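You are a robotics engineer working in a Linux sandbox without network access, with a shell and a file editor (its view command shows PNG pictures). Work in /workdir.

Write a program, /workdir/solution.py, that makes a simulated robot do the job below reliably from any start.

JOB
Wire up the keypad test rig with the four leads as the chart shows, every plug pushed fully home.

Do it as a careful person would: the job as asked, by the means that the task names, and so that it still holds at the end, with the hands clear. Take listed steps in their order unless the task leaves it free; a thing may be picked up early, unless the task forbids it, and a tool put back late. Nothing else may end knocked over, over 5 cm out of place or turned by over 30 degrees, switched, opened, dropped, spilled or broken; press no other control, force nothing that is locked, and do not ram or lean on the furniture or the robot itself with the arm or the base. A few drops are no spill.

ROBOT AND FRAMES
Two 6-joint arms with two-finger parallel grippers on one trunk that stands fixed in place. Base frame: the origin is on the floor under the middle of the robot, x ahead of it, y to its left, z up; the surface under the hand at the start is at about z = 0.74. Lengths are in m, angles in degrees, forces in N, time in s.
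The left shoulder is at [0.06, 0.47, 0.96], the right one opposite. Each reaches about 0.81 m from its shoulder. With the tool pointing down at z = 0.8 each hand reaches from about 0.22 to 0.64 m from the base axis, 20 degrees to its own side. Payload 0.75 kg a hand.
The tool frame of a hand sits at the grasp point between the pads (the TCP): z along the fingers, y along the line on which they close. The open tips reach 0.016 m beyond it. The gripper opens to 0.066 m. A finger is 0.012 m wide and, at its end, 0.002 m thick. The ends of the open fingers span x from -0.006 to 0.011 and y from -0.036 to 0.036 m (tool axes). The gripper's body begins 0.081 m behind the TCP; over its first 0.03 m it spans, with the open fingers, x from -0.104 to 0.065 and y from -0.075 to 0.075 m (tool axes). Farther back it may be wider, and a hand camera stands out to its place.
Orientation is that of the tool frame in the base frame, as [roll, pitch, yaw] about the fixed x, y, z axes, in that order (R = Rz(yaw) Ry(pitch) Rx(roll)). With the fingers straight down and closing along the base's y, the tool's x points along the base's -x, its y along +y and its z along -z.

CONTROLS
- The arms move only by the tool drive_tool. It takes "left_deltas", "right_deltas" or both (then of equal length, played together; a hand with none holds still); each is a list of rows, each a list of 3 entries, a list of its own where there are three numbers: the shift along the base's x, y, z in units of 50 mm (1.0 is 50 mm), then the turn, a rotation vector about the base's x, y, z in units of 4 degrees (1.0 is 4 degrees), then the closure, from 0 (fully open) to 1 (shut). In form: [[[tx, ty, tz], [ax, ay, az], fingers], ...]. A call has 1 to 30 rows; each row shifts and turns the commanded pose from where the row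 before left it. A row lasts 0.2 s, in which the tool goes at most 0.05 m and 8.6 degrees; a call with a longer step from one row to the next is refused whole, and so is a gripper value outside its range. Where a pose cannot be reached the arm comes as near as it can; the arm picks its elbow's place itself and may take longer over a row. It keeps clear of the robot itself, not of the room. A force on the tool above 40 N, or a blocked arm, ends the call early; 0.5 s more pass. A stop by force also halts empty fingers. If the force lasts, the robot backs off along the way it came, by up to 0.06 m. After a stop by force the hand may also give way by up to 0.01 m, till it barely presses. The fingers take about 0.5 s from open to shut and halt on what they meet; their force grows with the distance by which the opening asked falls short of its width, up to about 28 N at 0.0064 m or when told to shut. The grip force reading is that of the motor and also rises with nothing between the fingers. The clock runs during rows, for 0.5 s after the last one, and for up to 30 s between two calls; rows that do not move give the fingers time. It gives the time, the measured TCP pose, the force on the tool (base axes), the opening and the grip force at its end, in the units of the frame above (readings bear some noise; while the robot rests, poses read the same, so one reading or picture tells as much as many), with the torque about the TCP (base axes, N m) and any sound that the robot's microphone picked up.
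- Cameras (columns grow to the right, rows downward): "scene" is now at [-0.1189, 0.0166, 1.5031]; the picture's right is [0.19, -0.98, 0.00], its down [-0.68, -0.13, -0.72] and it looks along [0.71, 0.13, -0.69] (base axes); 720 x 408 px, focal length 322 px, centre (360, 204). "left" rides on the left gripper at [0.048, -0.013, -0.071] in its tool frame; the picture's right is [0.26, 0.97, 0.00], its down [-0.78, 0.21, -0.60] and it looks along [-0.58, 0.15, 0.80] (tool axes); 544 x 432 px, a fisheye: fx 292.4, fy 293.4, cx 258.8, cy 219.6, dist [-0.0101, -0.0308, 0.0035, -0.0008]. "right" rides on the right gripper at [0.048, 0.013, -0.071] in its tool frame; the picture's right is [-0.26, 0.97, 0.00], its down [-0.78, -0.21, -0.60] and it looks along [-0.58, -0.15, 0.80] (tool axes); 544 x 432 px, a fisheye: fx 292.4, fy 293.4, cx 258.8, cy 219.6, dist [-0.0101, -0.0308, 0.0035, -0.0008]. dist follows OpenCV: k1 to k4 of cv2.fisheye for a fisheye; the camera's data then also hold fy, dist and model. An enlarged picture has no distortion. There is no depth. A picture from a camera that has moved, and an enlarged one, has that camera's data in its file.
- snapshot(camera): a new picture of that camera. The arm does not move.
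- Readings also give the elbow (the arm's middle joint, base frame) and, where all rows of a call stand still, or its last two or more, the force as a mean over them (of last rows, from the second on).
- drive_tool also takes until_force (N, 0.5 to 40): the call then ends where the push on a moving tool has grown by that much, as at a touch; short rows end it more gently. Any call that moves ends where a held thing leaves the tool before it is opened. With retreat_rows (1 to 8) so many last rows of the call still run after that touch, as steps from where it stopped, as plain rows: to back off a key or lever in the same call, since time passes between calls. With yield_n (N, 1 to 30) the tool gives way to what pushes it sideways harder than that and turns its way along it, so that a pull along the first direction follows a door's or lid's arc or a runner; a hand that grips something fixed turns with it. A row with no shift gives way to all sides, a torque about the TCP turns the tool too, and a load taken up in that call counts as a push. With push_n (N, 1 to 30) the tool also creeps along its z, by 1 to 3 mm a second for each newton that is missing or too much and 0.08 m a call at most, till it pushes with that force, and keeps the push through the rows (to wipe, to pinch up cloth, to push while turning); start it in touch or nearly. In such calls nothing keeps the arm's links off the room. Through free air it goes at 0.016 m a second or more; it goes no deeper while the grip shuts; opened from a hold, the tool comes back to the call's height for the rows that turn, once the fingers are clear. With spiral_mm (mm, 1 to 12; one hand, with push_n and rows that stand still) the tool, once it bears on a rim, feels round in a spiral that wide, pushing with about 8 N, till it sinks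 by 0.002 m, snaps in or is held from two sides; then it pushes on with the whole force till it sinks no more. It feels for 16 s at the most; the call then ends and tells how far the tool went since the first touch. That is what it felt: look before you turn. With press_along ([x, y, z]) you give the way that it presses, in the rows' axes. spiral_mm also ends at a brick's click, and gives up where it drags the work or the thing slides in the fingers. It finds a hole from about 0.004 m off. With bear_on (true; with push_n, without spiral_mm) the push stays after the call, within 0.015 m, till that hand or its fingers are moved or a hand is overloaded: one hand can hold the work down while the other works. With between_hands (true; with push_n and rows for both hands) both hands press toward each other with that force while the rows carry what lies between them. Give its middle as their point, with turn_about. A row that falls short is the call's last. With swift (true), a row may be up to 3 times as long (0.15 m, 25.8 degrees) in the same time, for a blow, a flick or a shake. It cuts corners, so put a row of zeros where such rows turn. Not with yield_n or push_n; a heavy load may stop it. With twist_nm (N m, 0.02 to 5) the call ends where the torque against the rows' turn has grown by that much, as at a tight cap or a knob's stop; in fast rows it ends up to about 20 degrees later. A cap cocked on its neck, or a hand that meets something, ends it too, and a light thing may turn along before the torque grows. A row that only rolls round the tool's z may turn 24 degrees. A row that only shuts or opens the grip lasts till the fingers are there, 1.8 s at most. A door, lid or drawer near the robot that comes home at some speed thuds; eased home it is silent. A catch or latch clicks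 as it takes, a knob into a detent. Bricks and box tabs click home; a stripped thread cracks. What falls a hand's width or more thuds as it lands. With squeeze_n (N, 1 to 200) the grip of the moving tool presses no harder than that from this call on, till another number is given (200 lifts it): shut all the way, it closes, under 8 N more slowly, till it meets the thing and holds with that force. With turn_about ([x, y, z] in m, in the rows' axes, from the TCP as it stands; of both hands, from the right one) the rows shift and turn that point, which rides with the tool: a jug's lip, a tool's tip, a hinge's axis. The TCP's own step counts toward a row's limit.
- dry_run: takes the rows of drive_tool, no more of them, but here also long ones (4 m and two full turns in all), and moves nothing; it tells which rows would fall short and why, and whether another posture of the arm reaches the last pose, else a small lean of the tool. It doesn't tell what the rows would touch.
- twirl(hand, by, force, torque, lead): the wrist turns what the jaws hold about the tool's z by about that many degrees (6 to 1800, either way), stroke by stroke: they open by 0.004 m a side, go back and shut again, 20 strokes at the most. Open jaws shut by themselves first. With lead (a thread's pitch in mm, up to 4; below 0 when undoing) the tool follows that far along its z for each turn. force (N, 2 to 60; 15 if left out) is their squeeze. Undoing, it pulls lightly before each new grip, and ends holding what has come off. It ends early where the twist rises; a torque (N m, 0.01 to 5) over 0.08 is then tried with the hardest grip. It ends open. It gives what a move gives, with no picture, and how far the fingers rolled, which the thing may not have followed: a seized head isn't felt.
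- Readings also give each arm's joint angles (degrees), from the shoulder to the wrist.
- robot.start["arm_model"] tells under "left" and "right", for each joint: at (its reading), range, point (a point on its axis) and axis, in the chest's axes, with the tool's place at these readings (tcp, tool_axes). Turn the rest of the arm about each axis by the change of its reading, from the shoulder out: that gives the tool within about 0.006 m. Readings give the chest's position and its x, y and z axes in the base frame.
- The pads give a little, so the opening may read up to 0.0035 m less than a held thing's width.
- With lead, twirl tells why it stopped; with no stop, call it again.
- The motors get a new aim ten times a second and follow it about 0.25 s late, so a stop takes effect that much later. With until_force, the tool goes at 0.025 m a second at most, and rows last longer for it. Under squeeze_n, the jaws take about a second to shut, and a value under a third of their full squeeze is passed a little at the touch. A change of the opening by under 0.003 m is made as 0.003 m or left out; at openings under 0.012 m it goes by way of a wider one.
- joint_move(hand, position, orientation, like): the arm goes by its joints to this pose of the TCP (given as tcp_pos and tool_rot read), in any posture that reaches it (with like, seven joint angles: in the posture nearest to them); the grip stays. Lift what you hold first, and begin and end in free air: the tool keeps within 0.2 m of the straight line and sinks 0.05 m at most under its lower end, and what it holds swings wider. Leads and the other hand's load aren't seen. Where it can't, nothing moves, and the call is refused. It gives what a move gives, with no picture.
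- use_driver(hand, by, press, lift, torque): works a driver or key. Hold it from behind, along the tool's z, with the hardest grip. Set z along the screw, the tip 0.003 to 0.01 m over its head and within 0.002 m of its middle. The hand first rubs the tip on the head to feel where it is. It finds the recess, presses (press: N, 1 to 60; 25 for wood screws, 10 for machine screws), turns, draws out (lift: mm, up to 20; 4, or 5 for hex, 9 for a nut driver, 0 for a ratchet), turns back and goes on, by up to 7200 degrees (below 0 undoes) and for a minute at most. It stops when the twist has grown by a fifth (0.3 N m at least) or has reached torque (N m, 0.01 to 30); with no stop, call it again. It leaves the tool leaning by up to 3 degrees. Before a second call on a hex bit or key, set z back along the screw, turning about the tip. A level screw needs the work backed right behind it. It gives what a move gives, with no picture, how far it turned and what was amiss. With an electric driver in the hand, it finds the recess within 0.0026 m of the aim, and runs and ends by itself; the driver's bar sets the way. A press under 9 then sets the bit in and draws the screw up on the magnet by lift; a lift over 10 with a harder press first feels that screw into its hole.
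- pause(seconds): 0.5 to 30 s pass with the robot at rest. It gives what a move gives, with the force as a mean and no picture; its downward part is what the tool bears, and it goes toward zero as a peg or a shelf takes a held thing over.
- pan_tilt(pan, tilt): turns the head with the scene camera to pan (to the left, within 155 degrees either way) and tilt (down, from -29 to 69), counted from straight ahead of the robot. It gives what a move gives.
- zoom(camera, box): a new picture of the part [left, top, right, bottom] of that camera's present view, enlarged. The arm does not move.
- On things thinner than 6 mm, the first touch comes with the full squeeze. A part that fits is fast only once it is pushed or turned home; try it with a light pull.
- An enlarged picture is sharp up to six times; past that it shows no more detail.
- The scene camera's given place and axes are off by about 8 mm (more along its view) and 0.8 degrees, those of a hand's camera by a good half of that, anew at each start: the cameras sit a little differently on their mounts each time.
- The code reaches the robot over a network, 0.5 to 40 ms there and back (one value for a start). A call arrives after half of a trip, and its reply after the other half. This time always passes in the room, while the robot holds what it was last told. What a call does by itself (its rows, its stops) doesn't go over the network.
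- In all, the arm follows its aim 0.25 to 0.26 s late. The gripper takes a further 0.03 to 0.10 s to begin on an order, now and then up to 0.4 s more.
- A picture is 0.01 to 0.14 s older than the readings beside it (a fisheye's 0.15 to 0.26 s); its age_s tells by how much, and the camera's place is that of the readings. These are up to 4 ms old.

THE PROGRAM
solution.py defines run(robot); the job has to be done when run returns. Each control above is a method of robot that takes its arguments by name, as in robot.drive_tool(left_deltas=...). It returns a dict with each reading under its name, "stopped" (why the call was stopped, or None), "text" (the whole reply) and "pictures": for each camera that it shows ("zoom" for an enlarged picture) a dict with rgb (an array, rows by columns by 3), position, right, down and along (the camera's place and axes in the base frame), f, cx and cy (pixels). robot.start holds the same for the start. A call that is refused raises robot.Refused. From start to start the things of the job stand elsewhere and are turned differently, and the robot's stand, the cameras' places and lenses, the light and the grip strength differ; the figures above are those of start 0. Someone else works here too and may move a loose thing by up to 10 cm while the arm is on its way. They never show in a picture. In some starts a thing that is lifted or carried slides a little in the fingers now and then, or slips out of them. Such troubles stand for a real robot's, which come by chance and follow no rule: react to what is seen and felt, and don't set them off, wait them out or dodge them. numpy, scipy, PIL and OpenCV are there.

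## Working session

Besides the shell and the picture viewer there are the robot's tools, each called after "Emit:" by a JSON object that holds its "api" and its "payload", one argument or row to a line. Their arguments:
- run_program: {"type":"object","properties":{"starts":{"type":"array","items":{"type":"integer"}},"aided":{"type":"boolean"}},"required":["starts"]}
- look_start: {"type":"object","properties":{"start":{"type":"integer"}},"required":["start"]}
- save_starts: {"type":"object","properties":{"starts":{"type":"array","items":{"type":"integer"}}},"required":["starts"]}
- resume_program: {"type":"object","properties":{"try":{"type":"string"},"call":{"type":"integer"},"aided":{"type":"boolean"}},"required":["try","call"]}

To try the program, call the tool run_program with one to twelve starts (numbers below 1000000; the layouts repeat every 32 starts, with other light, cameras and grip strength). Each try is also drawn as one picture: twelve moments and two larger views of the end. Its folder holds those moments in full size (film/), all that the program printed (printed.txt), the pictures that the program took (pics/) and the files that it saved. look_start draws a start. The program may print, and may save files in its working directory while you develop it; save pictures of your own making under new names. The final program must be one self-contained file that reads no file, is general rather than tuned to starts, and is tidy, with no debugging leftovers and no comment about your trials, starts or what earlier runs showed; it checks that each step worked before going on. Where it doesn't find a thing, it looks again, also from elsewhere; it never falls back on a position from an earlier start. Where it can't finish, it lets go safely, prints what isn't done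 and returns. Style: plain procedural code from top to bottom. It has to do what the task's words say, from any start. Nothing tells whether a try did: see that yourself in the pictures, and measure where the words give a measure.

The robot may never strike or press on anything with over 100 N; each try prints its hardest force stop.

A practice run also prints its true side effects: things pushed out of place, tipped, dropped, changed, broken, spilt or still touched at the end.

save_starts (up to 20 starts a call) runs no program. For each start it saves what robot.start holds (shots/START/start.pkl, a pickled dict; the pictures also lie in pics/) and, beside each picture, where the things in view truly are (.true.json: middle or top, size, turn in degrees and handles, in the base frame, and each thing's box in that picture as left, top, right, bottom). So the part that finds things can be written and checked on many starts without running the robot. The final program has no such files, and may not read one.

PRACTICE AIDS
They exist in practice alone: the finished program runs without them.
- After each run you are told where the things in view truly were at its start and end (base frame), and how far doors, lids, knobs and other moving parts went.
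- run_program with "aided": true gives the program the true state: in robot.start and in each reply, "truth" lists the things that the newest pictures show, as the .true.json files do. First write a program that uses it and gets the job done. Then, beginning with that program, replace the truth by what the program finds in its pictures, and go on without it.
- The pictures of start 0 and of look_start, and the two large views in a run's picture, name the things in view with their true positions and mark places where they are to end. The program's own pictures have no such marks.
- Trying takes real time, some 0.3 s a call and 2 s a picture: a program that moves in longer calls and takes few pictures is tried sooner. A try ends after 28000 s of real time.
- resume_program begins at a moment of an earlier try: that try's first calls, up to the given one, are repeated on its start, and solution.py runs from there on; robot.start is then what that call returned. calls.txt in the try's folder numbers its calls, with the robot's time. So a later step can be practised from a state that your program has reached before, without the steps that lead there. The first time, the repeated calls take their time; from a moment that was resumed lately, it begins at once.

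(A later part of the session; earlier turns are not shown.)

```bash
cd /workdir/dev; cat p1_vision.py p2_rig.py
```

```text
import functools
import itertools

import cv2
import numpy as np
from scipy.optimize import least_squares
from scipy.spatial.transform import Rotation
from scipy.stats import theilslopes

TABLE_Z = 0.74
UP = np.array([0.0, 0.0, 1.0])
# Log chroma (red-green, blue-yellow) of each lead against the bench top.
HUES = {"red": (0.78, -0.34), "yellow": (0.11, -0.95), "green": (-0.56, 0.04), "blue": (-0.52, 0.96)}
# Plug frame: origin in the front of the body, x toward the tip, y across, z up.
PLUGS = {
    "red": dict(flat=False, half=(0.006, 0.006), pin=0.010, cable=0.32),
    "green": dict(flat=False, half=(0.006, 0.006), pin=0.014, cable=0.43),
    "yellow": dict(flat=True, half=(0.008, 0.0065), pin=0.013, cable=0.43),
    "blue": dict(flat=True, half=(0.008, 0.0065), pin=0.013, cable=0.5),
}
BODY, SLEEVE = 0.028, 0.010


def debug(*a, **k): HOOK[0](*a, **k)  # DEV
from dbg import pp, extra  # DEV
HOOK = [lambda *a, **k: None]  # DEV


def turn(vector):
    return Rotation.from_rotvec(vector).as_matrix()


def turn_vector(matrix):
    return Rotation.from_matrix(matrix).as_rotvec()


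def frame(rotation, origin):
    pose = np.eye(4)
    pose[:3, :3], pose[:3, 3] = rotation, origin
    return pose


def apply(pose, points):
    return np.asarray(points, float) @ pose[:3, :3].T + pose[:3, 3]


def inverse(pose):
    return frame(pose[:3, :3].T, -pose[:3, :3].T @ pose[:3, 3])


def nudged(pose, step):
    """The pose turned by step[:3] and shifted by step[3:] in its own axes."""
    return pose @ frame(turn(step[:3]), step[3:])


def camera_pose(picture):
    axes = np.column_stack([picture["right"], picture["down"], picture["along"]])
    u, _, vt = np.linalg.svd(axes)
    return frame(u @ vt, picture["position"])


def project(picture, points):
    """Pixels of points that are given in the camera's axes."""
    points = np.asarray(points, float)
    x, y, z = points[..., 0], points[..., 1], points[..., 2]
    if picture.get("model") == "fisheye":
        side = np.maximum(np.hypot(x, y), 1e-9)
        angle = np.arctan2(side, z)
        scale = angle * np.polyval([*picture["dist"][::-1], 1.0], np.minimum(angle, 1.3) ** 2) / side
    else:
        scale = 1.0 / np.maximum(z, 1e-4)
    return np.stack([picture["cx"] - 0.5 + picture["f"] * x * scale,
                     picture["cy"] - 0.5 + picture.get("fy", picture["f"]) * y * scale], -1)


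def sample(image, pixels):
    pixels = np.clip(pixels, -100, 5000).astype(np.float32)
    return cv2.remap(image, pixels[..., 0], pixels[..., 1], cv2.INTER_LINEAR)


def chroma(rgb, bench):
    level = np.log((np.asarray(rgb, np.float32) + 8) / (np.float32(bench) + 8))
    return np.stack([level[..., 0] - level[..., 1], level[..., 2] - (level[..., 0] + level[..., 1]) / 2], -1)


def colour_score(rgb, bench, colour):
    """About 1 on a lead of this colour, 0 or less on everything else."""
    hue = np.float32(HUES[colour])
    seen = chroma(rgb, bench)
    along = seen @ hue / (hue @ hue)
    across = np.abs(seen @ np.float32([hue[1], -hue[0]])) / (hue @ hue)
    return np.clip(along - 1.5 * np.maximum(across - 0.15 * np.maximum(along, 0) - 0.08, 0), 0, 1)


def pixel_ray(picture, u, v):
    """Direction of a pixel of an undistorted picture, in the camera's axes."""
    ray = np.array([(u + 0.5 - picture["cx"]) / picture["f"], (v + 0.5 - picture["cy"]) / picture["f"], 1.0])
    return ray / np.linalg.norm(ray)


def ring(x, radius, count=32):
    angle = np.arange(count) * 2 * np.pi / count
    return np.stack([np.full(count, x), radius * np.cos(angle), radius * np.sin(angle)], -1)


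def plug_shape(colour):
    """Convex parts of a plug: those whose outline counts (body, sleeve) and those that hide it (cable)."""
    half = PLUGS[colour]["half"]
    if PLUGS[colour]["flat"]:
        rounding = 0.0016
        ball = np.array([[x, y, z] for x in range(3) for y in range(3) for z in range(3) if x + y + z], float)
        corner = np.array([BODY / 2, *half]) + rounding * (ball / np.linalg.norm(ball, axis=1, keepdims=True) - 1)
        body = np.vstack([corner * [a, b, c] for a in (-1, 1) for b in (-1, 1) for c in (-1, 1)]) - [BODY / 2, 0, 0]
    else:
        body = np.vstack([ring(0, half[0] - 0.0006), ring(-0.0006, half[0]),
                          ring(0.0006 - BODY, half[0]), ring(-BODY, half[0] - 0.0006)])
    end = -BODY - SLEEVE
    return [body, np.vstack([ring(-BODY, 0.004), ring(end, 0.003)])], [np.vstack([ring(end, 0.0024), ring(end - 0.01, 0.004)])]


FINGER = np.array([-0.00295, 0.00707, 0.00168, -0.342, 0.193, 0.095, 0.461])


def finger_slice(gap, side, back):
    front, rear, thick, to_front, to_rear, to_inner, to_outer = FINGER
    return [[x, side * (gap / 2 + y), 0.016 - back] for x in (front + to_front * back, rear + to_rear * back)
            for y in (to_inner * back, thick + to_outer * back)]


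def finger_shape(gap):
    """Convex parts of the fingers in the tool frame: their ends, and what lies behind these."""
    return [[np.array(finger_slice(gap, side, a) + finger_slice(gap, side, b)) for side in (-1, 1)]
            for a, b in ((0.0, 0.025), (0.022, 0.068))]


def outline(picture, shape, pose, spacing):
    """Points of a shape that lie on its outline in the picture, and the outward normals there."""
    parts = shape[0] + shape[1]
    pixels = [project(picture, apply(pose, part)).astype(np.float32) for part in parts]
    hulls = [cv2.convexHull(p, returnPoints=False).ravel() for p in pixels]
    points, normals = [], []
    for k in range(len(shape[0])):
        corners, flat = parts[k][hulls[k]], pixels[k][hulls[k]]
        edges = np.roll(flat, -1, 0) - flat
        lengths = np.linalg.norm(edges, axis=1) + 1e-6
        ends = np.cumsum(lengths)
        for s in np.arange(0, min(ends[-1], 600 * spacing), spacing):
            i = np.searchsorted(ends, s)
            share = 1 - (ends[i] - s) / lengths[i]
            at = tuple(float(v) for v in flat[i] + share * edges[i])
            if all(cv2.pointPolygonTest(pixels[j][hulls[j]], at, True) < -spacing / 2
                   for j in range(len(parts)) if j != k):
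                points.append(corners[i] + share * (corners[(i + 1) % len(corners)] - corners[i]))
                normals.append(np.array([edges[i][1], -edges[i][0]]) / lengths[i])
    return np.reshape(points, (-1, 3)), np.reshape(normals, (-1, 2))


def find_edges(rgb, score, pixels, normals, reach):
    """Along each normal, where the score drops; and whether it does so clearly."""
    steps = np.arange(-reach - 4, reach + 5)
    lines = pixels[:, None] + steps[None, :, None] * normals[:, None]
    drop = cv2.filter2D(sample(score, lines), -1, np.float32([[1, 1, 1, 1, 0, -1, -1, -1, -1]]) / 4)
    best = (drop[:, 4:-4] * (1 - 0.3 * np.abs(steps[4:-4]) / reach)).argmax(1) + 4
    change = np.linalg.norm(np.gradient(sample(rgb, lines), axis=1), axis=2)
    weight = change ** 3 * (np.abs(np.arange(len(steps)) - best[:, None]) <= 3) + 1e-9
    found = pixels + ((weight * steps).sum(1) / weight.sum(1))[:, None] * normals
    inside = (found > 4).all(1) & (found < np.array(rgb.shape[1::-1]) - 5).all(1)
    return found, (drop[np.arange(len(pixels)), best] > 0.25) & inside


def fit_shape(picture, score, shape, guess, sigma, reaches=(0.003, 0.0015, 0.0008, 0.0005)):
    """Pose of a shape in the camera from its outline, and the share of the outline that fits."""
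    rgb = cv2.GaussianBlur(picture["rgb"].astype(np.float32), (0, 0), 0.8)
    score = cv2.GaussianBlur(score, (0, 0), 0.8)
    step, share = np.zeros(6), 0.0
    per_metre = picture["f"] / np.linalg.norm(guess[:3, 3])
    for reach in reaches:
        pose = nudged(guess, step)
        points, normals = outline(picture, shape, pose, max(2.0, 0.0005 * per_metre))
        if len(points) < 12:
            return guess, 0.0
        found, clear = find_edges(rgb, score, project(picture, apply(pose, points)), normals,
                                  max(2, int(reach * per_metre)))
        if clear.sum() < 10:
            return guess, 0.0

        def miss(trial):
            return ((project(picture, apply(nudged(guess, trial), points)) - found) * normals).sum(1)[clear] / per_metre

        soft = max(reach / 4, 0.00012)

        def costs(trial):
            misses = miss(trial) / soft
            return np.r_[np.sign(misses) * np.sqrt(np.log1p(misses ** 2)) * soft / 0.0003, trial / sigma]

        step = least_squares(costs, step, x_scale=[0.05] * 3 + [0.001] * 3).x
        share = (np.abs(miss(step)) < max(0.0004, 1.2 / per_metre)).sum() / len(points)
    return nudged(guess, step), share


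def silhouette(picture, parts, pose):
    mask = np.zeros(picture["rgb"].shape[:2], np.uint8)
    for part in parts:
        hull = cv2.convexHull(np.clip(project(picture, apply(pose, part)), -2000, 3000).astype(np.float32))
        cv2.fillConvexPoly(mask, np.round(hull).astype(np.int32), 1)
    return mask


def spot_shape(picture, score, shape, guess):
    """The guess swung about the camera to where the score shows the shape best, and how well it does."""
    filled, hidden = [silhouette(picture, parts, guess)[::2, ::2] for parts in shape]
    if filled.sum() < 20:
        return guess, 0.0
    margin = max(2, int(0.0015 * picture["f"] / np.linalg.norm(guess[:3, 3])))
    around = cv2.dilate(filled, cv2.getStructuringElement(cv2.MORPH_ELLIPSE, (2 * margin + 1,) * 2)) > (filled | hidden)
    x, y, w, h = cv2.boundingRect(filled | around)
    kernel = (filled / filled.sum() - 0.7 * around / around.sum())[y:y + h, x:x + w].astype(np.float32)
    match = cv2.filter2D(np.clip(score[::2, ::2] / 0.6, 0, 1), -1, kernel, borderType=cv2.BORDER_CONSTANT)
    _, best, _, at = cv2.minMaxLoc(match)
    swing = np.cross(pixel_ray(picture, 2 * (x + w // 2), 2 * (y + h // 2)), pixel_ray(picture, 2 * at[0], 2 * at[1]))
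    return frame(guess[:3, :3], turn(swing) @ guess[:3, 3]), best
from p1_vision import *

# Rig frame: origin on the fixture's front, midway along its row of sockets; x into the boxes, z up.
SOCKET_HEIGHT = 0.045
SOCKETS = {"A": 0.328, "B": 0.276, "C": 0.224, "TRIG": 0.172, "ROWS": 0.078, "COLS": 0.026,
           "START": -0.026, "LAMP": -0.078, "5 V": -0.169, "12 V": -0.221}
SOCKET_RADIUS = {"TRIG": 0.0022, "START": 0.0022, "LAMP": 0.0034, "5 V": 0.0034, "12 V": 0.0034}
# Middle, width, top, paint, ink, and the print (text, left, right, top, bottom in mm from the middle).
BOXES = [
    (0.250, 0.230, 0.079, (155, 158, 150), (35, 35, 33),
     [("MATRIX", -70.2, -5, 73.2, 60.8), ("TESTER", 0.4, 70.1, 73.2, 60.8), ("", -57.5, 57.5, 54.4, 34.1),
      ("A", -83, -73, 27.5, 16.6), ("B", -30.7, -20.8, 27.5, 16.6), ("C", 21, 30.8, 27.5, 16.6),
      ("TRIG", 60.2, 95.3, 27.5, 16.6)]),
    (0.0, 0.230, 0.056, (45, 78, 120), (200, 200, 195),
     [("KEYPAD", -77.9, -5.3, 49, 35.6), ("FIXTURE", 1.6, 78.2, 49, 35.6), ("ROWS", -98.7, -56.7, 27.3, 16.7),
      ("COLS", -46.3, -5.3, 27.5, 16.5), ("START", 5.1, 47.6, 27.1, 17.1), ("LAMP", 57.5, 99.4, 27.5, 16.5)]),
    (-0.195, 0.120, 0.067, (52, 52, 54), (200, 200, 195),
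     [("LAMP", -49.2, -10.1, 57.4, 46.5), ("SUPPLY", -5.7, 49.2, 57.4, 46.5), ("5", -37.3, -29.4, 27.5, 16.3),
      ("V", -24.9, -14.6, 27.5, 16.3), ("12", 11.1, 27.4, 27.5, 16.1), ("V", 31.9, 42.2, 27.5, 16.1)]),
]
BOX_DEPTH = 0.13
TEXEL = 0.0005
FACE_CORNER = np.array([0.415, 0.125])
FACE_SIZE = (420, 1440)
# Places of the sockets on the chart, in widths of its blue panel from that panel's middle.
CHART_DOTS = [-1.445, -1.22, -0.99, -0.76, -0.342, -0.116, 0.116, 0.342, 0.74, 0.973]


def texel(y, z):
    return (FACE_CORNER - [y, z]) / TEXEL


def face_point(texels):
    texels = np.asarray(texels, float)
    return np.concatenate([np.zeros_like(texels[..., :1]), FACE_CORNER - texels * TEXEL], -1)


def face_view(picture, rig):
    """The picture as it falls on the plane of the box fronts; rig is the rig's pose in the camera."""
    rows, columns = np.mgrid[:FACE_SIZE[0], :FACE_SIZE[1]]
    return sample(picture["rgb"], project(picture, apply(rig, face_point(np.stack([columns, rows], -1)))))


def detail(rgb, blur=1.0):
    grey = np.log(cv2.cvtColor(rgb, cv2.COLOR_RGB2GRAY).astype(np.float32) + 25)
    return cv2.GaussianBlur(grey, (0, 0), blur) - cv2.GaussianBlur(grey, (0, 0), 6)


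def sketch_faces():
    """A drawing of the three box fronts, and the patches (column, row, half width, half height) with print."""
    fine = 4
    image = np.full((FACE_SIZE[0] * fine, FACE_SIZE[1] * fine, 3), (120, 115, 98), np.uint8)
    patches = []

    def at(y, z):
        return tuple(int(v) for v in np.round((texel(y, z) + 0.5) * fine))

    for middle, width, lid, paint, ink, words in BOXES:
        cv2.rectangle(image, at(middle + width / 2, lid), at(middle - width / 2, -SOCKET_HEIGHT), paint, -1)
        for text, left, right, top, bottom in words:
            (u0, v0), (u1, v1) = at(middle - left / 1000, top / 1000), at(middle - right / 1000, bottom / 1000)
            glyphs = np.zeros((160, 700), np.uint8) if text else np.ones((1, 1), np.uint8)
            if text:
                cv2.putText(glyphs, text, (20, 120), cv2.FONT_HERSHEY_SIMPLEX, 4, 1, 15)
            x, y, w, h = cv2.boundingRect(glyphs)
            image[v0:v1, u0:u1][cv2.resize(glyphs[y:y + h, x:x + w], (u1 - u0, v1 - v0)) > 0] = ink
            patches.append(np.array([u0 + u1, v0 + v1, u1 - u0 + 8 * fine, v1 - v0 + 8 * fine]) // (2 * fine))
    for name, y in SOCKETS.items():
        for rim, paint in ((0.0007, (150, 150, 145)), (0.0, (35, 33, 28))):
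            if name in SOCKET_RADIUS:
                cv2.circle(image, at(y, 0), round((SOCKET_RADIUS[name] + rim) / TEXEL * fine), paint, -1)
            else:
                cv2.rectangle(image, at(y + 0.0064 + rim, 0.0044 + rim), at(y - 0.0064 - rim, -0.0044 - rim), paint, -1)
        patches.append(np.array([*np.round(texel(y, 0)), *((12, 12) if name in SOCKET_RADIUS else (19, 15))], int))
    return cv2.resize(image, FACE_SIZE[::-1], interpolation=cv2.INTER_AREA), np.array(patches)


def likeness(seen, known, patch, reach):
    """How well a patch of the known face fits the seen one, for each shift up to reach texels."""
    u, v, w, h = patch
    window = cv2.getRectSubPix(seen, (int(2 * (w + reach) + 1), int(2 * (h + reach) + 1)), (float(u), float(v)))
    window = window + np.random.default_rng(0).normal(0, 0.002, window.shape).astype(np.float32)
    return cv2.matchTemplate(window, known[v - h:v + h + 1, u - w:u + w + 1], cv2.TM_CCOEFF_NORMED)


def peak(scores):
    """Height of the highest point and its offset from the middle; height 0 if it lies on the border."""
    _, best, _, (u, v) = cv2.minMaxLoc(scores)
    if not (0 < u < scores.shape[1] - 1 and 0 < v < scores.shape[0] - 1):
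        return 0.0, np.zeros(2)
    fraction = [0.5 * (a - b) / min(a - 2 * best + b, -1e-9)
                for a, b in ((scores[v, u - 1], scores[v, u + 1]), (scores[v - 1, u], scores[v + 1, u]))]
    return best, np.array([u, v]) + fraction - (np.array(scores.shape[::-1]) - 1) / 2


def match_face(picture, rig, known, patches, reach, least, blur):
    """Points of the rig that the picture shows, with their pixels."""
    height, width = picture["rgb"].shape[:2]
    pixels = project(picture, apply(rig, face_point(patches[:, :2])))
    patches = patches[((pixels > 0) & (pixels < [width, height])).all(1)]
    seen = detail(face_view(picture, rig), blur)
    maps = [likeness(seen, known, patch, reach) for patch in patches]
    if reach > 20 and maps:
        votes = sum(cv2.dilate(np.maximum(m - 0.5, 0) ** 2, np.ones((7, 7))) for m in maps)
        u, v = cv2.minMaxLoc(cv2.GaussianBlur(votes, (0, 0), 3))[3]
        near = np.hypot(*(np.mgrid[:2 * reach + 1, :2 * reach + 1] - np.array([v, u])[:, None, None])) < 12
        maps = [m - np.float32(0.5) * ~near for m in maps]
    peaks = [peak(m) for m in maps]
    found = [(patch[:2], patch[:2] + shift) for patch, (best, shift) in zip(patches, peaks) if best > least]
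    found = np.reshape(found, (-1, 2, 2))
    return face_point(found[:, 0]), project(picture, apply(rig, face_point(found[:, 1])))


def fit_faces(pictures, guess, sigma, known, patches, reaches, least, blur=1.0):
    """Pose of the rig in a camera from the print on the box fronts, and the rig's points that agree with it."""
    step = np.zeros(6)

    def pose(trial):
        return frame(turn(trial[:3]), trial[3:]) @ guess

    for reach in reaches:
        matches = [match_face(picture, pose(step), known, patches, reach, least, blur) for picture in pictures]
        points = np.vstack([m[0] for m in matches])
        if len(points) < 3:
            return guess, points[:0]

        def miss(trial):
            return np.vstack([(project(picture, apply(pose(trial), p)) - pixels) / picture["f"]
                              * np.linalg.norm(apply(guess, p), axis=1, keepdims=True)
                              for picture, (p, pixels) in zip(pictures, matches)])

        soft = 0.0002 + 0.00004 * reach

        def costs(trial):
            misses = miss(trial).ravel() / soft
            return np.r_[np.sign(misses) * np.sqrt(np.log1p(misses ** 2)) * 1.5, trial / sigma]

        step = least_squares(costs, step, x_scale=[0.02] * 3 + [0.002] * 3).x
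    return pose(step), points[np.linalg.norm(miss(step), axis=1) < 0.0008]


def spot_rig(picture, sketch):
    """Rough place of the rig in the base frame from a wide picture, and how well it fits."""
    (u0, v0), (u1, v1) = texel(0.375, 0.08).astype(int), texel(-0.265, -0.05).astype(int)
    shrink = 6
    drawing = cv2.resize(sketch[v0:v1, u0:u1], None, fx=1 / shrink, fy=1 / shrink, interpolation=cv2.INTER_AREA)
    camera = camera_pose(picture)
    best, place = 0.0, None
    for x in np.arange(0.34, 0.72, 0.02):
        rows, columns = np.mgrid[-12:drawing.shape[0] + 12, :480] * TEXEL * shrink
        top = TABLE_Z + SOCKET_HEIGHT + face_point([u0, v0])[2]
        plane = np.stack([np.full(rows.shape, x), 0.8 - columns, top - rows], -1)
        view = sample(picture["rgb"], project(picture, apply(inverse(camera), plane)))
        _, score, _, (u, v) = cv2.minMaxLoc(cv2.matchTemplate(view, drawing, cv2.TM_CCOEFF_NORMED))
        if score > best:
            ray = plane[v, u] - face_point([u0, v0]) - camera[:3, 3]
            best, place = score, camera[:3, 3] + ray * (TABLE_Z + SOCKET_HEIGHT - camera[2, 3]) / ray[2]
    return place, best


def chart_wiring(picture, rig):
    """The two sockets that the chart joins with each colour, or None if it can't be read."""
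    rows, columns = np.mgrid[-200:100, -300:300] * 0.001
    plane = np.stack([0.28 - 0.26 * rows, 0.04 - columns, 0.21 - 0.97 * rows], -1)
    view = sample(picture["rgb"], project(picture, apply(rig, plane)))
    paper = np.percentile(view[200:260, 200:400].reshape(-1, 3), 70, axis=0) * [1.02, 1.0, 0.88]
    blue = (colour_score(view, paper, "blue") > 0.4).astype(np.uint8)
    blue = cv2.morphologyEx(cv2.morphologyEx(blue, cv2.MORPH_CLOSE, np.ones((5, 5))), cv2.MORPH_OPEN, np.ones((9, 9)))
    count, _, stats, _ = cv2.connectedComponentsWithStats(blue)
    if count < 2:
        return None
    x, y, w, h, _ = stats[1 + stats[1:, 4].argmax()]
    wiring = {colour: [] for colour in HUES}
    for name, dot in zip(SOCKETS, CHART_DOTS):
        stub = cv2.getRectSubPix(view, (21, 9), (float(x + w * (0.5 + dot)), float(y + h + 0.06 * w)))
        scores = {colour: np.median(colour_score(stub, paper, colour).max(1)) for colour in HUES}
        colour = max(scores, key=scores.get)
        if scores[colour] > 0.4:
            wiring[colour].append(name)
    return wiring if all(len(ends) == 2 for ends in wiring.values()) else None
```

```bash
cd /workdir/dev; cat p2b_bench.py p3_motion.py p4_setup.py
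```

```text
from p2_rig import *

# The map of the bench has a cell for each mm: rows run back from the box fronts, columns from left to right.
MAP_CORNER = np.array([0.0, 0.53])
MAP_SIZE = (320, 950)
CELL = 0.001


def map_cell(points):
    """Column and row of points of the rig frame."""
    return ((MAP_CORNER - np.asarray(points)[..., :2]) / CELL)[..., ::-1]


def map_point(column, row):
    """The point of the rig frame, at half a plug's height over the bench, that a cell shows."""
    return np.stack([MAP_CORNER[0] - row * CELL, MAP_CORNER[1] - column * CELL, 0 * row + 0.008 - SOCKET_HEIGHT], -1)


def bench_map(pictures, rig):
    """The bench from above, put together from pictures of one camera; rig is the rig's pose in that camera."""
    points = apply(rig, map_point(*np.mgrid[:MAP_SIZE[0], :MAP_SIZE[1]][::-1]))
    view, best = np.zeros((*MAP_SIZE, 3), np.uint8), np.full(MAP_SIZE, 1.0)
    for picture in pictures:
        pixels = project(picture, points)
        off_centre = np.abs(2 * pixels / picture["rgb"].shape[1::-1] - 1).max(2)
        nearer = off_centre < best
        view[nearer], best[nearer] = sample(picture["rgb"], pixels)[nearer], off_centre[nearer]
    return view


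def lead_scores(view, bench):
    scores = {colour: colour_score(cv2.GaussianBlur(view, (0, 0), 0.7), bench, colour) for colour in HUES}
    strongest = np.max(list(scores.values()), axis=0)
    for score in scores.values():
        score[(score < strongest) | (view.max(2) < 0.3 * max(bench))] = 0
        score[:5] = 0
    return scores


def find_plugs(score, colour):
    """Poses in the rig frame of up to two plugs that lie on the bench, with how well each shows."""
    lead = np.clip((score - 0.15) / 0.4, 0, 1)
    rows, columns = np.mgrid[-30:31, -30:31] * CELL
    half = PLUGS[colour]["half"][0]
    headings = np.radians(np.arange(0, 360, 10))
    fits = []
    for heading in headings:
        along = -rows * np.cos(heading) - columns * np.sin(heading)
        across = np.abs(rows * np.sin(heading) - columns * np.cos(heading))
        zones = [(0.55, (np.abs(along) < 0.012) & (across < half - 0.001) & (across > 0.002)),
                 (0.2, (np.abs(along) < 0.012) & (across <= 0.002)),
                 (0.25, (along < -0.016) & (along > -0.026) & (across < 0.002)),
                 (-0.4, (np.abs(along) < 0.014) & (across > half + 0.004) & (across < half + 0.008)),
                 (-0.2, (along < -0.018) & (along > -0.026) & (across > 0.0065) & (across < 0.01)),
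                 (-0.4, (along > 0.018) & (along < 0.028) & (across < half))]
        kernel = sum(weight * zone / zone.sum() for weight, zone in zones).astype(np.float32)
        fits.append(cv2.filter2D(lead, -1, kernel, borderType=cv2.BORDER_CONSTANT))
    fits, plugs = np.array(fits), []
    best = fits.max(0)
    for _ in range(2):
        near_top = np.maximum(fits - best.max() + 0.06, 0)
        _, quality, _, (column, row) = cv2.minMaxLoc(best)
        if quality < 0.55:
            break
        k, r, c = np.nonzero(near_top)
        same = ((np.hypot(r - row, c - column) < 8) & (np.cos(headings[k] - headings[fits[:, row, column].argmax()]) > 0))
        weight = near_top[k, r, c] * same
        axes = turn(UP * np.angle(weight @ np.exp(1j * headings[k])))
        middle = map_point(weight @ c / weight.sum(), weight @ r / weight.sum())
        plugs.append((frame(axes, middle + axes[:, 0] * BODY / 2), quality))
        cv2.circle(best, (column, row), 16, 0.0, -1)
    return plugs
from p2b_bench import *

OPEN_GAP = 0.066
FINGERS_DOWN = np.diag([-1.0, 1.0, -1.0])
JOINTS = [0, 1, 3, 4, 5, 6]
STIFFNESS = np.array([230, 230, 280, 145, 145, 40])  # N m / rad
SHOULDER = np.array([0.06, 0.47, 0.96])
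ARM_LENGTH = 0.606
WRIST = np.array([0.0, 0.0, -0.2])  # in the tool frame
state = {}


def call(control, **arguments):
    reply = getattr(state["robot"], control)(**arguments)
    state["calls"] = state.get("calls", 0) + 1  # DEV
    if "truth" in reply and reply.get("pictures"): state["truth"] = reply["truth"]  # DEV
    if "left_tcp_pos" in reply:
        state["reading"] = reply
    return reply


def tool_pose(hand="left"):
    reading = state["reading"]
    return frame(Rotation.from_euler("xyz", reading[hand + "_tool_rot"], degrees=True).as_matrix(),
                 reading[hand + "_tcp_pos"])


def tool_force(): return np.array(state["reading"]["left_contact_force"])  # DEV
def finger_gap():
    return state["reading"]["left_finger_gap"]


def jacobian():
    """Shift (m) and turn (rad) of the tool for a rad of each joint."""
    model, angles = state["robot"].start["arm_model"]["left"], state["reading"]["left_joint angles"]
    link, axes, points = frame(np.eye(3), state["reading"]["chest position"]), [], []
    for joint in JOINTS:
        axis, point = np.array(model["axis"][joint]), np.array(model["point"][joint])
        axes.append(link[:3, :3] @ axis)
        points.append(apply(link, point))
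        swing = turn(axis * np.radians(angles[joint] - model["at"][joint]))
        link = link @ frame(swing, point - swing @ point)
    return np.vstack([np.cross(axes, apply(link, model["tcp"]) - points).T, np.transpose(axes)])


def difference(start, goal):
    return np.r_[goal[:3, 3] - start[:3, 3], turn_vector(goal[:3, :3] @ start[:3, :3].T)]


def shifted(pose, shift):
    return frame(pose[:3, :3], pose[:3, 3] + shift)


def aim(heading, tilt, roll=0.0):
    """Tool axes with the fingers tilted toward a heading and closing across it (degrees)."""
    return Rotation.from_euler("ZXY", [heading, roll, -tilt], degrees=True).as_matrix() @ FINGERS_DOWN


def aim_angles(pose):
    """Heading, tilt and roll of the tool, with the heading within half a turn of the arm's own."""
    heading, roll, tilt = Rotation.from_matrix(pose[:3, :3] @ FINGERS_DOWN).as_euler("ZXY", degrees=True)
    bearing = posture(pose)[0]
    return np.array([(heading - bearing + 180) % 360 - 180 + bearing, -tilt, roll])


def posture(pose):
    """Bearing and distance of the wrist from the shoulder, and how far the tool bends down from the forearm."""
    x, y, z = offset = apply(pose, WRIST) - SHOULDER
    radius, distance = np.hypot(x, y), np.linalg.norm(offset)
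    forearm = np.arccos(min(1.0, distance / ARM_LENGTH)) - np.arctan2(z, radius)
    tool = np.arctan2(-pose[2, 2], pose[:2, 2] @ offset[:2] / radius)
    return np.degrees(np.arctan2(y, x)), distance, np.degrees(tool - forearm)


def path(start, goal, pace):
    """Poses up to the goal, at most pace metres apart; the tilt gives way where the wrist would stretch and flip."""
    first, last = aim_angles(start), aim_angles(goal)
    count = int(max(np.linalg.norm(goal[:3, 3] - start[:3, 3]) / pace, np.abs(last - first).sum() / 6)) + 1
    poses = []
    for share in np.arange(1, count + 1) / count:
        angles, place = first + share * (last - first), start[:3, 3] + share * (goal[:3, 3] - start[:3, 3])
        while angles[1] > 0 and posture(frame(aim(*angles), place))[2] < 5:
            angles[1] -= 1
        poses.append(frame(aim(*angles), place))
    return poses


def drive(steps, hand="left", **options):
    """Plays steps (shift in m, turn in rad) with the hand's present closure."""
    rows = [[(step[:3] / 0.05).tolist(), (np.degrees(step[3:]) / 4).tolist(), state["closure"]]
            for step in np.array(steps, float)]
    for first in range(0, len(rows), 30):
        reply = call("drive_tool", **{hand + "_deltas": rows[first:first + 30]}, **options)
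        if reply["stopped"]:
            debug("STOP", reply["stopped"])
            break
    return reply


def rest(rows):
    return [np.zeros(6)] * rows


def move(*goals, pace=0.025, hand="left", **options):
    """Moves the hand through the goals, reckoned from where it is read to be; tells whether nothing stopped it."""
    poses = [tool_pose(hand)]
    for goal in goals:
        poses += path(poses[-1], goal, pace)
    steps = []
    for step in map(difference, poses, poses[1:]):
        parts = int(np.degrees(np.linalg.norm(step[3:])) / 8) + 1
        steps += [step / parts] * parts
    return not drive(steps + rest(1), hand, **options)["stopped"]


def swing_step(point, shift):
    """The step about the wrist, whose joints have the least friction, that shifts a point across the x axis."""
    pose = tool_pose()
    wrist = apply(pose, WRIST)
    swing = np.linalg.pinv(np.cross(np.eye(3), point - wrist).T[1:]) @ shift[1:]
    return np.r_[np.cross(swing, pose[:3, 3] - wrist), swing]


def tool_load():
    """The force and the torque that the motors put on the tool, friction included."""
    return -np.r_[state["reading"]["left_contact_force"], state["reading"]["left_moment"]]


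def press(load, share):
    """Winds the soft joints a share of the way from the present load to this one."""
    matrix = jacobian()
    step = share * matrix @ (matrix.T @ (load - tool_load()) / STIFFNESS)
    rows = int(np.linalg.norm(step[:3]) / 0.004) + 1
    return drive([step / rows] * rows + rest(2))


def relax():
    """Takes the command back to where the tool no longer presses on anything."""
    for _ in range(4):
        if np.linalg.norm(tool_load()[:3]) > 7:
            press(np.zeros(6), 0.7)


def want_gap(gap):
    state["closure"] = float(np.clip(1 - gap / OPEN_GAP, 0, 1))


def set_gap(gap):
    want_gap(gap)
    drive(rest(3))


def close_up(camera, point, half):
    """An enlarged picture that shows half metres around a point given in the camera's axes."""
    lens = state["lens"][camera]
    size = np.array(lens["rgb"].shape[1::-1])
    extent = lens["f"] * half / np.linalg.norm(point) * (size / size[1] if camera == "scene" else np.ones(2))
    extent = np.minimum(extent * max(1.0, size[0] / 12 / extent[0]), size / 2)
    middle = np.clip(project(lens, point), extent, size - extent)
    return call("zoom", camera=camera, box=np.r_[middle - extent, middle + extent].round(1).tolist())["pictures"]["zoom"]


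def hand_camera():
    """Pose of the hand's camera in the frame of the arm's readings."""
    return tool_pose() @ inverse(state["mount"])
from p3_motion import *

PARKED = {"left": frame(aim(0, 0), [0.24, 0.50, 1.0]), "right": frame(aim(0, 0), [0.26, -0.38, 1.0])}
REACH = 0.578


def grasp_pose(tilt, swing=0.0, roll=0.0):
    """The tool in the frame of a plug on the bench, with the fingers' lower corners down at the bench."""
    rotation = aim(swing, tilt, roll)
    return frame(rotation, [-0.014, 0, 0] + aim(swing, 0, roll) @ [0.006, 0, 0.006] - rotation @ [0.007, 0, 0.016])


def calibrate():
    """Finds how the hand's camera sits to its fingertips, and the colour of the bench in that camera."""
    nominal = inverse(camera_pose(state["lens"]["left"])) @ frame(
        Rotation.from_euler("xyz", state["robot"].start["left_tool_rot"], degrees=True).as_matrix(),
        state["robot"].start["left_tcp_pos"])
    for place in ([0.27, 0.40, 0.90], [0.30, 0.35, 0.90], [0.27, 0.30, 0.92]):
        want_gap(0.04)
        move(frame(aim(0, 0), place))
        picture = close_up("left", apply(nominal, [0, 0, 0.008]), 0.045)
        rgb = picture["rgb"].astype(np.float32)
        bench = np.median(rgb[100:220, 140:400].reshape(-1, 3), axis=0)
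        dark = np.clip(3 - 4 * rgb.mean(2) / bench.mean(), 0, 1).astype(np.float32)
        shape = finger_shape(finger_gap())
        guess, _ = spot_shape(picture, dark, shape, nominal)
        mount, share = fit_shape(picture, dark, shape, guess, np.array([0.005] * 3 + [0.01] * 3),
                                 (0.005, 0.003, 0.0015, 0.0008, 0.0005))
        debug("mount", share, (inverse(nominal) @ mount)[:3, 3] * 1000, bench)
        if share > 0.6:
            state["mount"], state["bench"]["left"] = mount, bench
            return True
    return False


def survey_rig():
    """Finds the boxes, learns their fronts and reads the chart, all with the head's camera."""
    sketch, patches = sketch_faces()
    for pan, tilt in ((12, 46), (0, 42), (25, 44), (-20, 44), (45, 44)):
        call("pan_tilt", pan=pan, tilt=tilt)
        wide = state["lens"]["scene"] = call("snapshot", camera="scene")["pictures"]["scene"]
        place, likely = spot_rig(wide, sketch)
        if likely < 0.5:
            continue
        guess = inverse(camera_pose(wide)) @ frame(np.eye(3), place)
        pictures = [close_up("scene", apply(guess, [0, box[0], 0.02]), 0.095) for box in BOXES]
        seen, points = fit_faces(pictures, guess, np.full(6, 0.03), detail(sketch, 1.6), patches, (40, 12, 5, 4), 0.5, 1.6)
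        if len(points) < 0.8 * len(patches):
            continue
        wiring = chart_wiring(close_up("scene", apply(seen, [0.28, 0.04, 0.23]), 0.2), seen)
        if wiring is None:
            continue
        face = face_view(pictures[0], seen)
        for picture, (middle, width, *_) in list(zip(pictures, BOXES))[1:]:
            column = int(texel(middle + width / 2 + 0.01, 0)[0])
            face[:, column:] = face_view(picture, seen)[:, column:]
        known = detail(face)
        printed = np.zeros(FACE_SIZE, np.uint8)
        for u, v, w, h in patches[:-len(SOCKETS)]:
            printed[v - h + 4:v + h - 3, u - w + 4:u + w - 3] = 1
        corners = cv2.goodFeaturesToTrack(known, 400, 0.02, 9, mask=printed, blockSize=9).reshape(-1, 2)
        marks = np.vstack([np.hstack([corners.astype(int), np.full((len(corners), 2), 10)]), patches[-len(SOCKETS):]])
        sockets = {name: face_point(patch[:2] + peak(likeness(known, detail(sketch), patch, 3))[1])
                   for name, patch in zip(SOCKETS, patches[-len(SOCKETS):])}
        rig = camera_pose(wide) @ seen
        rig = frame(turn(turn_vector(rig[:3, :3]) * UP), [*place[:2], TABLE_Z + SOCKET_HEIGHT])
        floor = np.stack(np.meshgrid(np.arange(-0.25, -0.03, 0.01), np.arange(-0.2, 0.35, 0.01), [-SOCKET_HEIGHT]), -1)
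        state["bench"]["scene"] = np.median(sample(wide["rgb"], project(wide, apply(seen, floor[:, :, 0]))), axis=(0, 1))
        state.update(rig=rig, rig_in_head=seen, face=face, marks=marks, sockets=sockets, wiring=wiring)
        debug("rig", likely, len(points), rig[:3, 3] * 1000, np.degrees(turn_vector(rig[:3, :3])), len(marks), wiring)
        debug("sockets", np.array([sockets[name][1:] - [y, 0] for name, y in SOCKETS.items()]).T * 1000)
        return True
    return False


def seat_pose(name, back, roll):
    """Pose in the rig's frame of a plug whose body lies this far before a socket."""
    return frame(turn([np.radians(roll), 0, 0]), state["sockets"][name] - [back, 0, 0])


def least_roll(name, rig, grasp):
    """How far a round plug has to be rolled for the arm to reach its socket."""
    for roll in range(0, -45, -5):
        if name not in SOCKET_RADIUS or posture(rig @ seat_pose(name, 0, roll) @ grasp)[1] < REACH - 0.008:
            break
    return roll


def best_tilt(name, rig):
    """The tilt of the fingers for a socket: less where the wrist would come near to being stretched."""
    return 26 if posture(rig @ seat_pose(name, 0.04, 0) @ grasp_pose(26))[2] > 10 else 20


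def register_sockets():
    """Looks at each socket with the empty hand, to learn where the rig lies in the arm's readings just there."""
    rig, known = state["rig"], detail(state["face"])
    want_gap(OPEN_GAP)
    names = [name for name in SOCKETS if any(name in ends for ends in state["wiring"].values())]
    for name in names:
        for back, up, reaches in ((0.075, 0.025, (60, 16, 5)), (0.04, 0.0, (24, 8, 4))):
            grasp = grasp_pose(best_tilt(name, state["rig"]))
            roll = least_roll(name, rig, grasp)
            move(shifted(rig @ seat_pose(name, back, roll) @ grasp, UP * up))
            camera = hand_camera()
            guess = inverse(camera) @ rig
            picture = close_up("left", apply(guess, state["sockets"][name] + [0, 0, 0.015]), 0.09)
            pose, points = fit_faces([picture], guess, np.array([0.05] * 3 + [0.012] * 3), known, state["marks"],
                                     reaches, 0.7)
            if len(points) >= 8:
                rig = camera @ pose
            debug("reg", name, roll, len(points), apply(rig, state["sockets"][name]) * 1000, np.degrees(turn_vector(rig[:3, :3])), state["reading"]["left_joint angles"][4:6], show=(picture, points, pose))
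        state["local"][name] = rig
    move(shifted(tool_pose(), [-0.06, 0, 0.12]))


def begin(robot):
    state.clear()
    state.update(robot=robot, reading=robot.start, closure=0.0, lens=dict(robot.start["pictures"]), bench={}, local={},
                 seated={}, failures={})
    move(PARKED["right"], hand="right")
    if not calibrate():
        return False
    move(PARKED["left"])
    return survey_rig()
```

```bash
cd /workdir/dev; cat p5_plan.py
```

```text
from p4_setup import *

BENCH_MIDDLE = -0.14  # x in the rig frame
CABLE_GAP = 0.022
PLATFORM_EDGE, PLATFORM_TOP = 0.18, 0.84
# Rail, camera, motor with wrist, and sensor housing: lower and upper corners in the tool frame.
HAND_BLOCKS = [([-0.02, -0.076, -0.104], [0.032, 0.076, -0.078]), ([0.043, -0.03, -0.095], [0.067, -0.006, -0.071]),
               ([-0.04, -0.04, -0.22], [0.04, 0.04, -0.104]), ([-0.11, -0.022, -0.145], [-0.06, 0.022, -0.105])]


def block_edges(low, high):
    axes = [np.linspace(a, b, int((b - a) / 0.008) + 2) for a, b in zip(low, high)]
    points = np.stack(np.meshgrid(*axes), -1).reshape(-1, 3)
    return points[(np.isclose(points, low) | np.isclose(points, high)).sum(1) >= 2]


@functools.lru_cache(maxsize=None)
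def hand_points(gap):
    fingers = [finger_slice(gap, side, back) for side in (-1, 1) for back in np.arange(0, 0.07, 0.0085)]
    knuckles = ([-0.005, -gap / 2 - 0.036, -0.07], [0.03, gap / 2 + 0.036, -0.03])
    return np.vstack(fingers + [block_edges(*block) for block in HAND_BLOCKS + [knuckles]])


def local_rig(point):
    """The rig's pose in the arm's readings as it was found nearest to a point of the rig frame."""
    return state["local"][min(state["local"], key=lambda name: abs(SOCKETS[name] - point[1]))]


def obstacles():
    """Lower and upper corners, in the rig frame, of the boxes, what stands on them, the wall, the robot and seated plugs."""
    blocks = [([0, middle - width / 2, -1], [BOX_DEPTH, middle + width / 2, lid]) for middle, width, lid, *_ in BOXES]
    blocks += [([0.015, -0.115, -1], [BOX_DEPTH, 0.115, 0.085]), ([-1, 0.54, -1], [1, 1, 1])]
    rig = local_rig([0, 0.1, 0])
    blocks += [([-1, -1, -1], [PLATFORM_EDGE + 0.01 - rig[0, 3], 1, PLATFORM_TOP + 0.01 - rig[2, 3]])]
    blocks += [([-0.05, SOCKETS[name] - 0.008, -0.012], [0, SOCKETS[name] + 0.008, 0.007]) for name in state["seated"]]
    return np.array(blocks)


def usable(tool, gap, blocks):
    """Whether the arm reaches this pose of the rig frame, with the hand clear of everything."""
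    pose = local_rig(tool[:3, 3]) @ tool
    bearing, distance, bend = posture(pose)
    if not (0.17 < distance < REACH - 0.004 and 8 < bend < 117 and abs(aim_angles(pose)[0] - bearing) < 162):
        return False
    points = apply(tool, hand_points(gap))
    return np.maximum(blocks[:, :1] - points, points - blocks[:, 1:]).max(2).min() > 0.008


def grasp_gap(colour):
    return 2 * PLUGS[colour]["half"][0] + 0.011


def cable_grasp(heading, roll):
    """The tool in the frame of a piece of cable, with the fingers' lower corners at the cable's middle."""
    rotation = aim(heading, 22, roll)
    return frame(rotation, -rotation @ [0.005, 0, 0.016])


def covered(mask, pose, xs, ys):
    """The share of a patch in a pose's plane that a mask of the bench map covers."""
    points = np.stack(np.meshgrid(xs, ys, [0.0]), -1)[:, :, 0]
    return sample(mask, map_cell(apply(pose, points))).mean()


def plan_grasp(colour, plug, tilt, others, blocks):
    """The best way to take a plug so that it can be pushed home: its cost and the tool in the plug's frame."""
    gap = grasp_gap(colour)
    rolls = (0, 8, -8) if PLUGS[colour]["flat"] else (0, 8, -8, 16, -16)
    if covered(others, plug, np.arange(-0.024, -0.003, 0.001), np.arange(-gap / 2 - 0.003, gap / 2 + 0.004, 0.001)) > 0.01:
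        return None
    crossed = covered(others, plug, np.arange(-0.04, 0.014, 0.001), np.arange(-0.004, 0.005, 0.001)) > 0.01
    for swing, roll in sorted(itertools.product((0, 8, -8, 15, -15), rolls), key=lambda pair: np.hypot(*pair)):
        grasp = grasp_pose(tilt, swing, roll)
        if usable(plug @ grasp, gap + 0.006, blocks):
            return np.hypot(swing, roll) / 8 + 2 * crossed, grasp
    return None


def trace_cable(score, plug):
    """Poses along the cable, 0.01 m apart from the plug's sleeve on, each with its x toward the plug."""
    score = cv2.GaussianBlur(score, (0, 0), 1.2)
    point, heading = apply(plug, [-BODY - SLEEVE, 0, 0]), np.arctan2(plug[1, 0], plug[0, 0])
    bends, poses, hidden = np.radians(np.arange(-48, 49, 4)), [], 0
    while len(poses) < 30 and hidden < 3:
        backs = -np.stack([np.cos(heading + bends), np.sin(heading + bends), 0 * bends], -1)
        seen = sample(score, map_cell(point + backs[:, None] * np.array([0.008, 0.01, 0.013])[:, None])).mean(1)
        best = np.argmax(seen - 0.15 * np.abs(bends) + 0.15 * (bends == 0) * (seen.max() < 0.2))
        hidden = hidden + 1 if seen[best] < 0.2 else 0
        point, heading = point + 0.01 * backs[best], heading + bends[best]
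        poses.append(frame(turn(UP * heading), point))
    return poses[:len(poses) - hidden]


def unit(vectors):
    return vectors / np.maximum(np.linalg.norm(vectors, axis=-1, keepdims=True), 1e-9)


def plan_drag(plug, held_at, length, room, then=None):
    """Places to take the held part of a lead, best first, with the cost of where its plug would then lie."""
    goals = np.stack(np.meshgrid(np.arange(-0.22, -0.09, 0.02), np.arange(-0.1, 0.47, 0.02)), -1).reshape(-1, 2)
    goals = np.vstack([goals, held_at[:2]])
    rear, front = (np.tile(apply(plug, [x, 0, 0])[:2], (len(goals), 1)) for x in (-BODY - SLEEVE, 0))
    for start, end in [(held_at[:2], goals)] + ([] if then is None else [(goals, then[:2])]):
        for share in np.linspace(0, 1, 30):
            hand = start + share * (end - start)
            rear = hand + unit(rear - hand) * np.minimum(np.linalg.norm(rear - hand, axis=1, keepdims=True), length)
            front = rear + unit(front - rear) * (BODY + SLEEVE)
    axis = unit(front - rear)
    middle = front - axis * BODY / 2
    rig = local_rig([0, 0.1, 0])
    wrist = middle - 0.09 * axis + rig[:2, 3] - SHOULDER[:2]
    cramped = (np.maximum(middle[:, 0] + 0.11, 0) + np.maximum(max(-0.24, 0.29 - rig[0, 3]) - middle[:, 0], 0)
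               + np.maximum(np.linalg.norm(wrist, axis=1) - REACH + 0.05, 0) + np.maximum(middle[:, 1] - 0.42, 0)
               + 0.2 * np.maximum(-(unit(wrist) * axis).sum(1) - 0.8, 0))
    free = sample(room, map_cell(middle)[None])[0]
    costs = 100 * (cramped + 0.7 * np.maximum(0.035 - free, 0)) + 3 * np.linalg.norm(goals - held_at[:2], axis=1)
    return [(costs[i], np.r_[goals[i], held_at[2]]) for i in np.argsort(costs)]


def plan_tug(colour, plug, scores, others, room, blocks):
    """The best way to pull a plug free by its cable: cost, the cable's pose, the tool in it, and where to take it."""
    anchors = [state["sockets"][name] for name in state["wiring"][colour] if name in state["seated"]]
    ways = sorted(itertools.product((0, 180), (0, 20, -20, 40, -40), (0, 12, -12, 24, -24)),
                  key=lambda way: np.hypot(way[1], 1.5 * way[2]))
    best = None
    for count, cable in list(enumerate(trace_cable(scores[colour], plug), 1))[1::2]:
        length = 0.01 * count
        spare = PLUGS[colour]["cable"] - length
        if spare < 0.12 or covered(others, cable, *[np.arange(-0.015, 0.016, 0.001)] * 2) > 0.005:
            continue
        for end, swing, roll in ways:
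            grasp = cable_grasp(end + swing, roll)
            if usable(cable @ grasp, CABLE_GAP, blocks):
                break
        else:
            continue
        for cost, goal in plan_drag(plug, cable[:3, 3], length, room)[:60]:
            slack = all(np.linalg.norm(goal - anchor) < spare - 0.03 for anchor in anchors)
            far_enough = np.linalg.norm(goal - cable[:3, 3]) > 0.035
            if slack and far_enough and usable(frame(cable[:3, :3], goal) @ grasp, CABLE_GAP, blocks):
                cost += np.hypot(swing, 1.5 * roll) / 20 + 4 * length
                if best is None or cost < best[0]:
                    best = cost, cable, grasp, goal
                break
    return best
```

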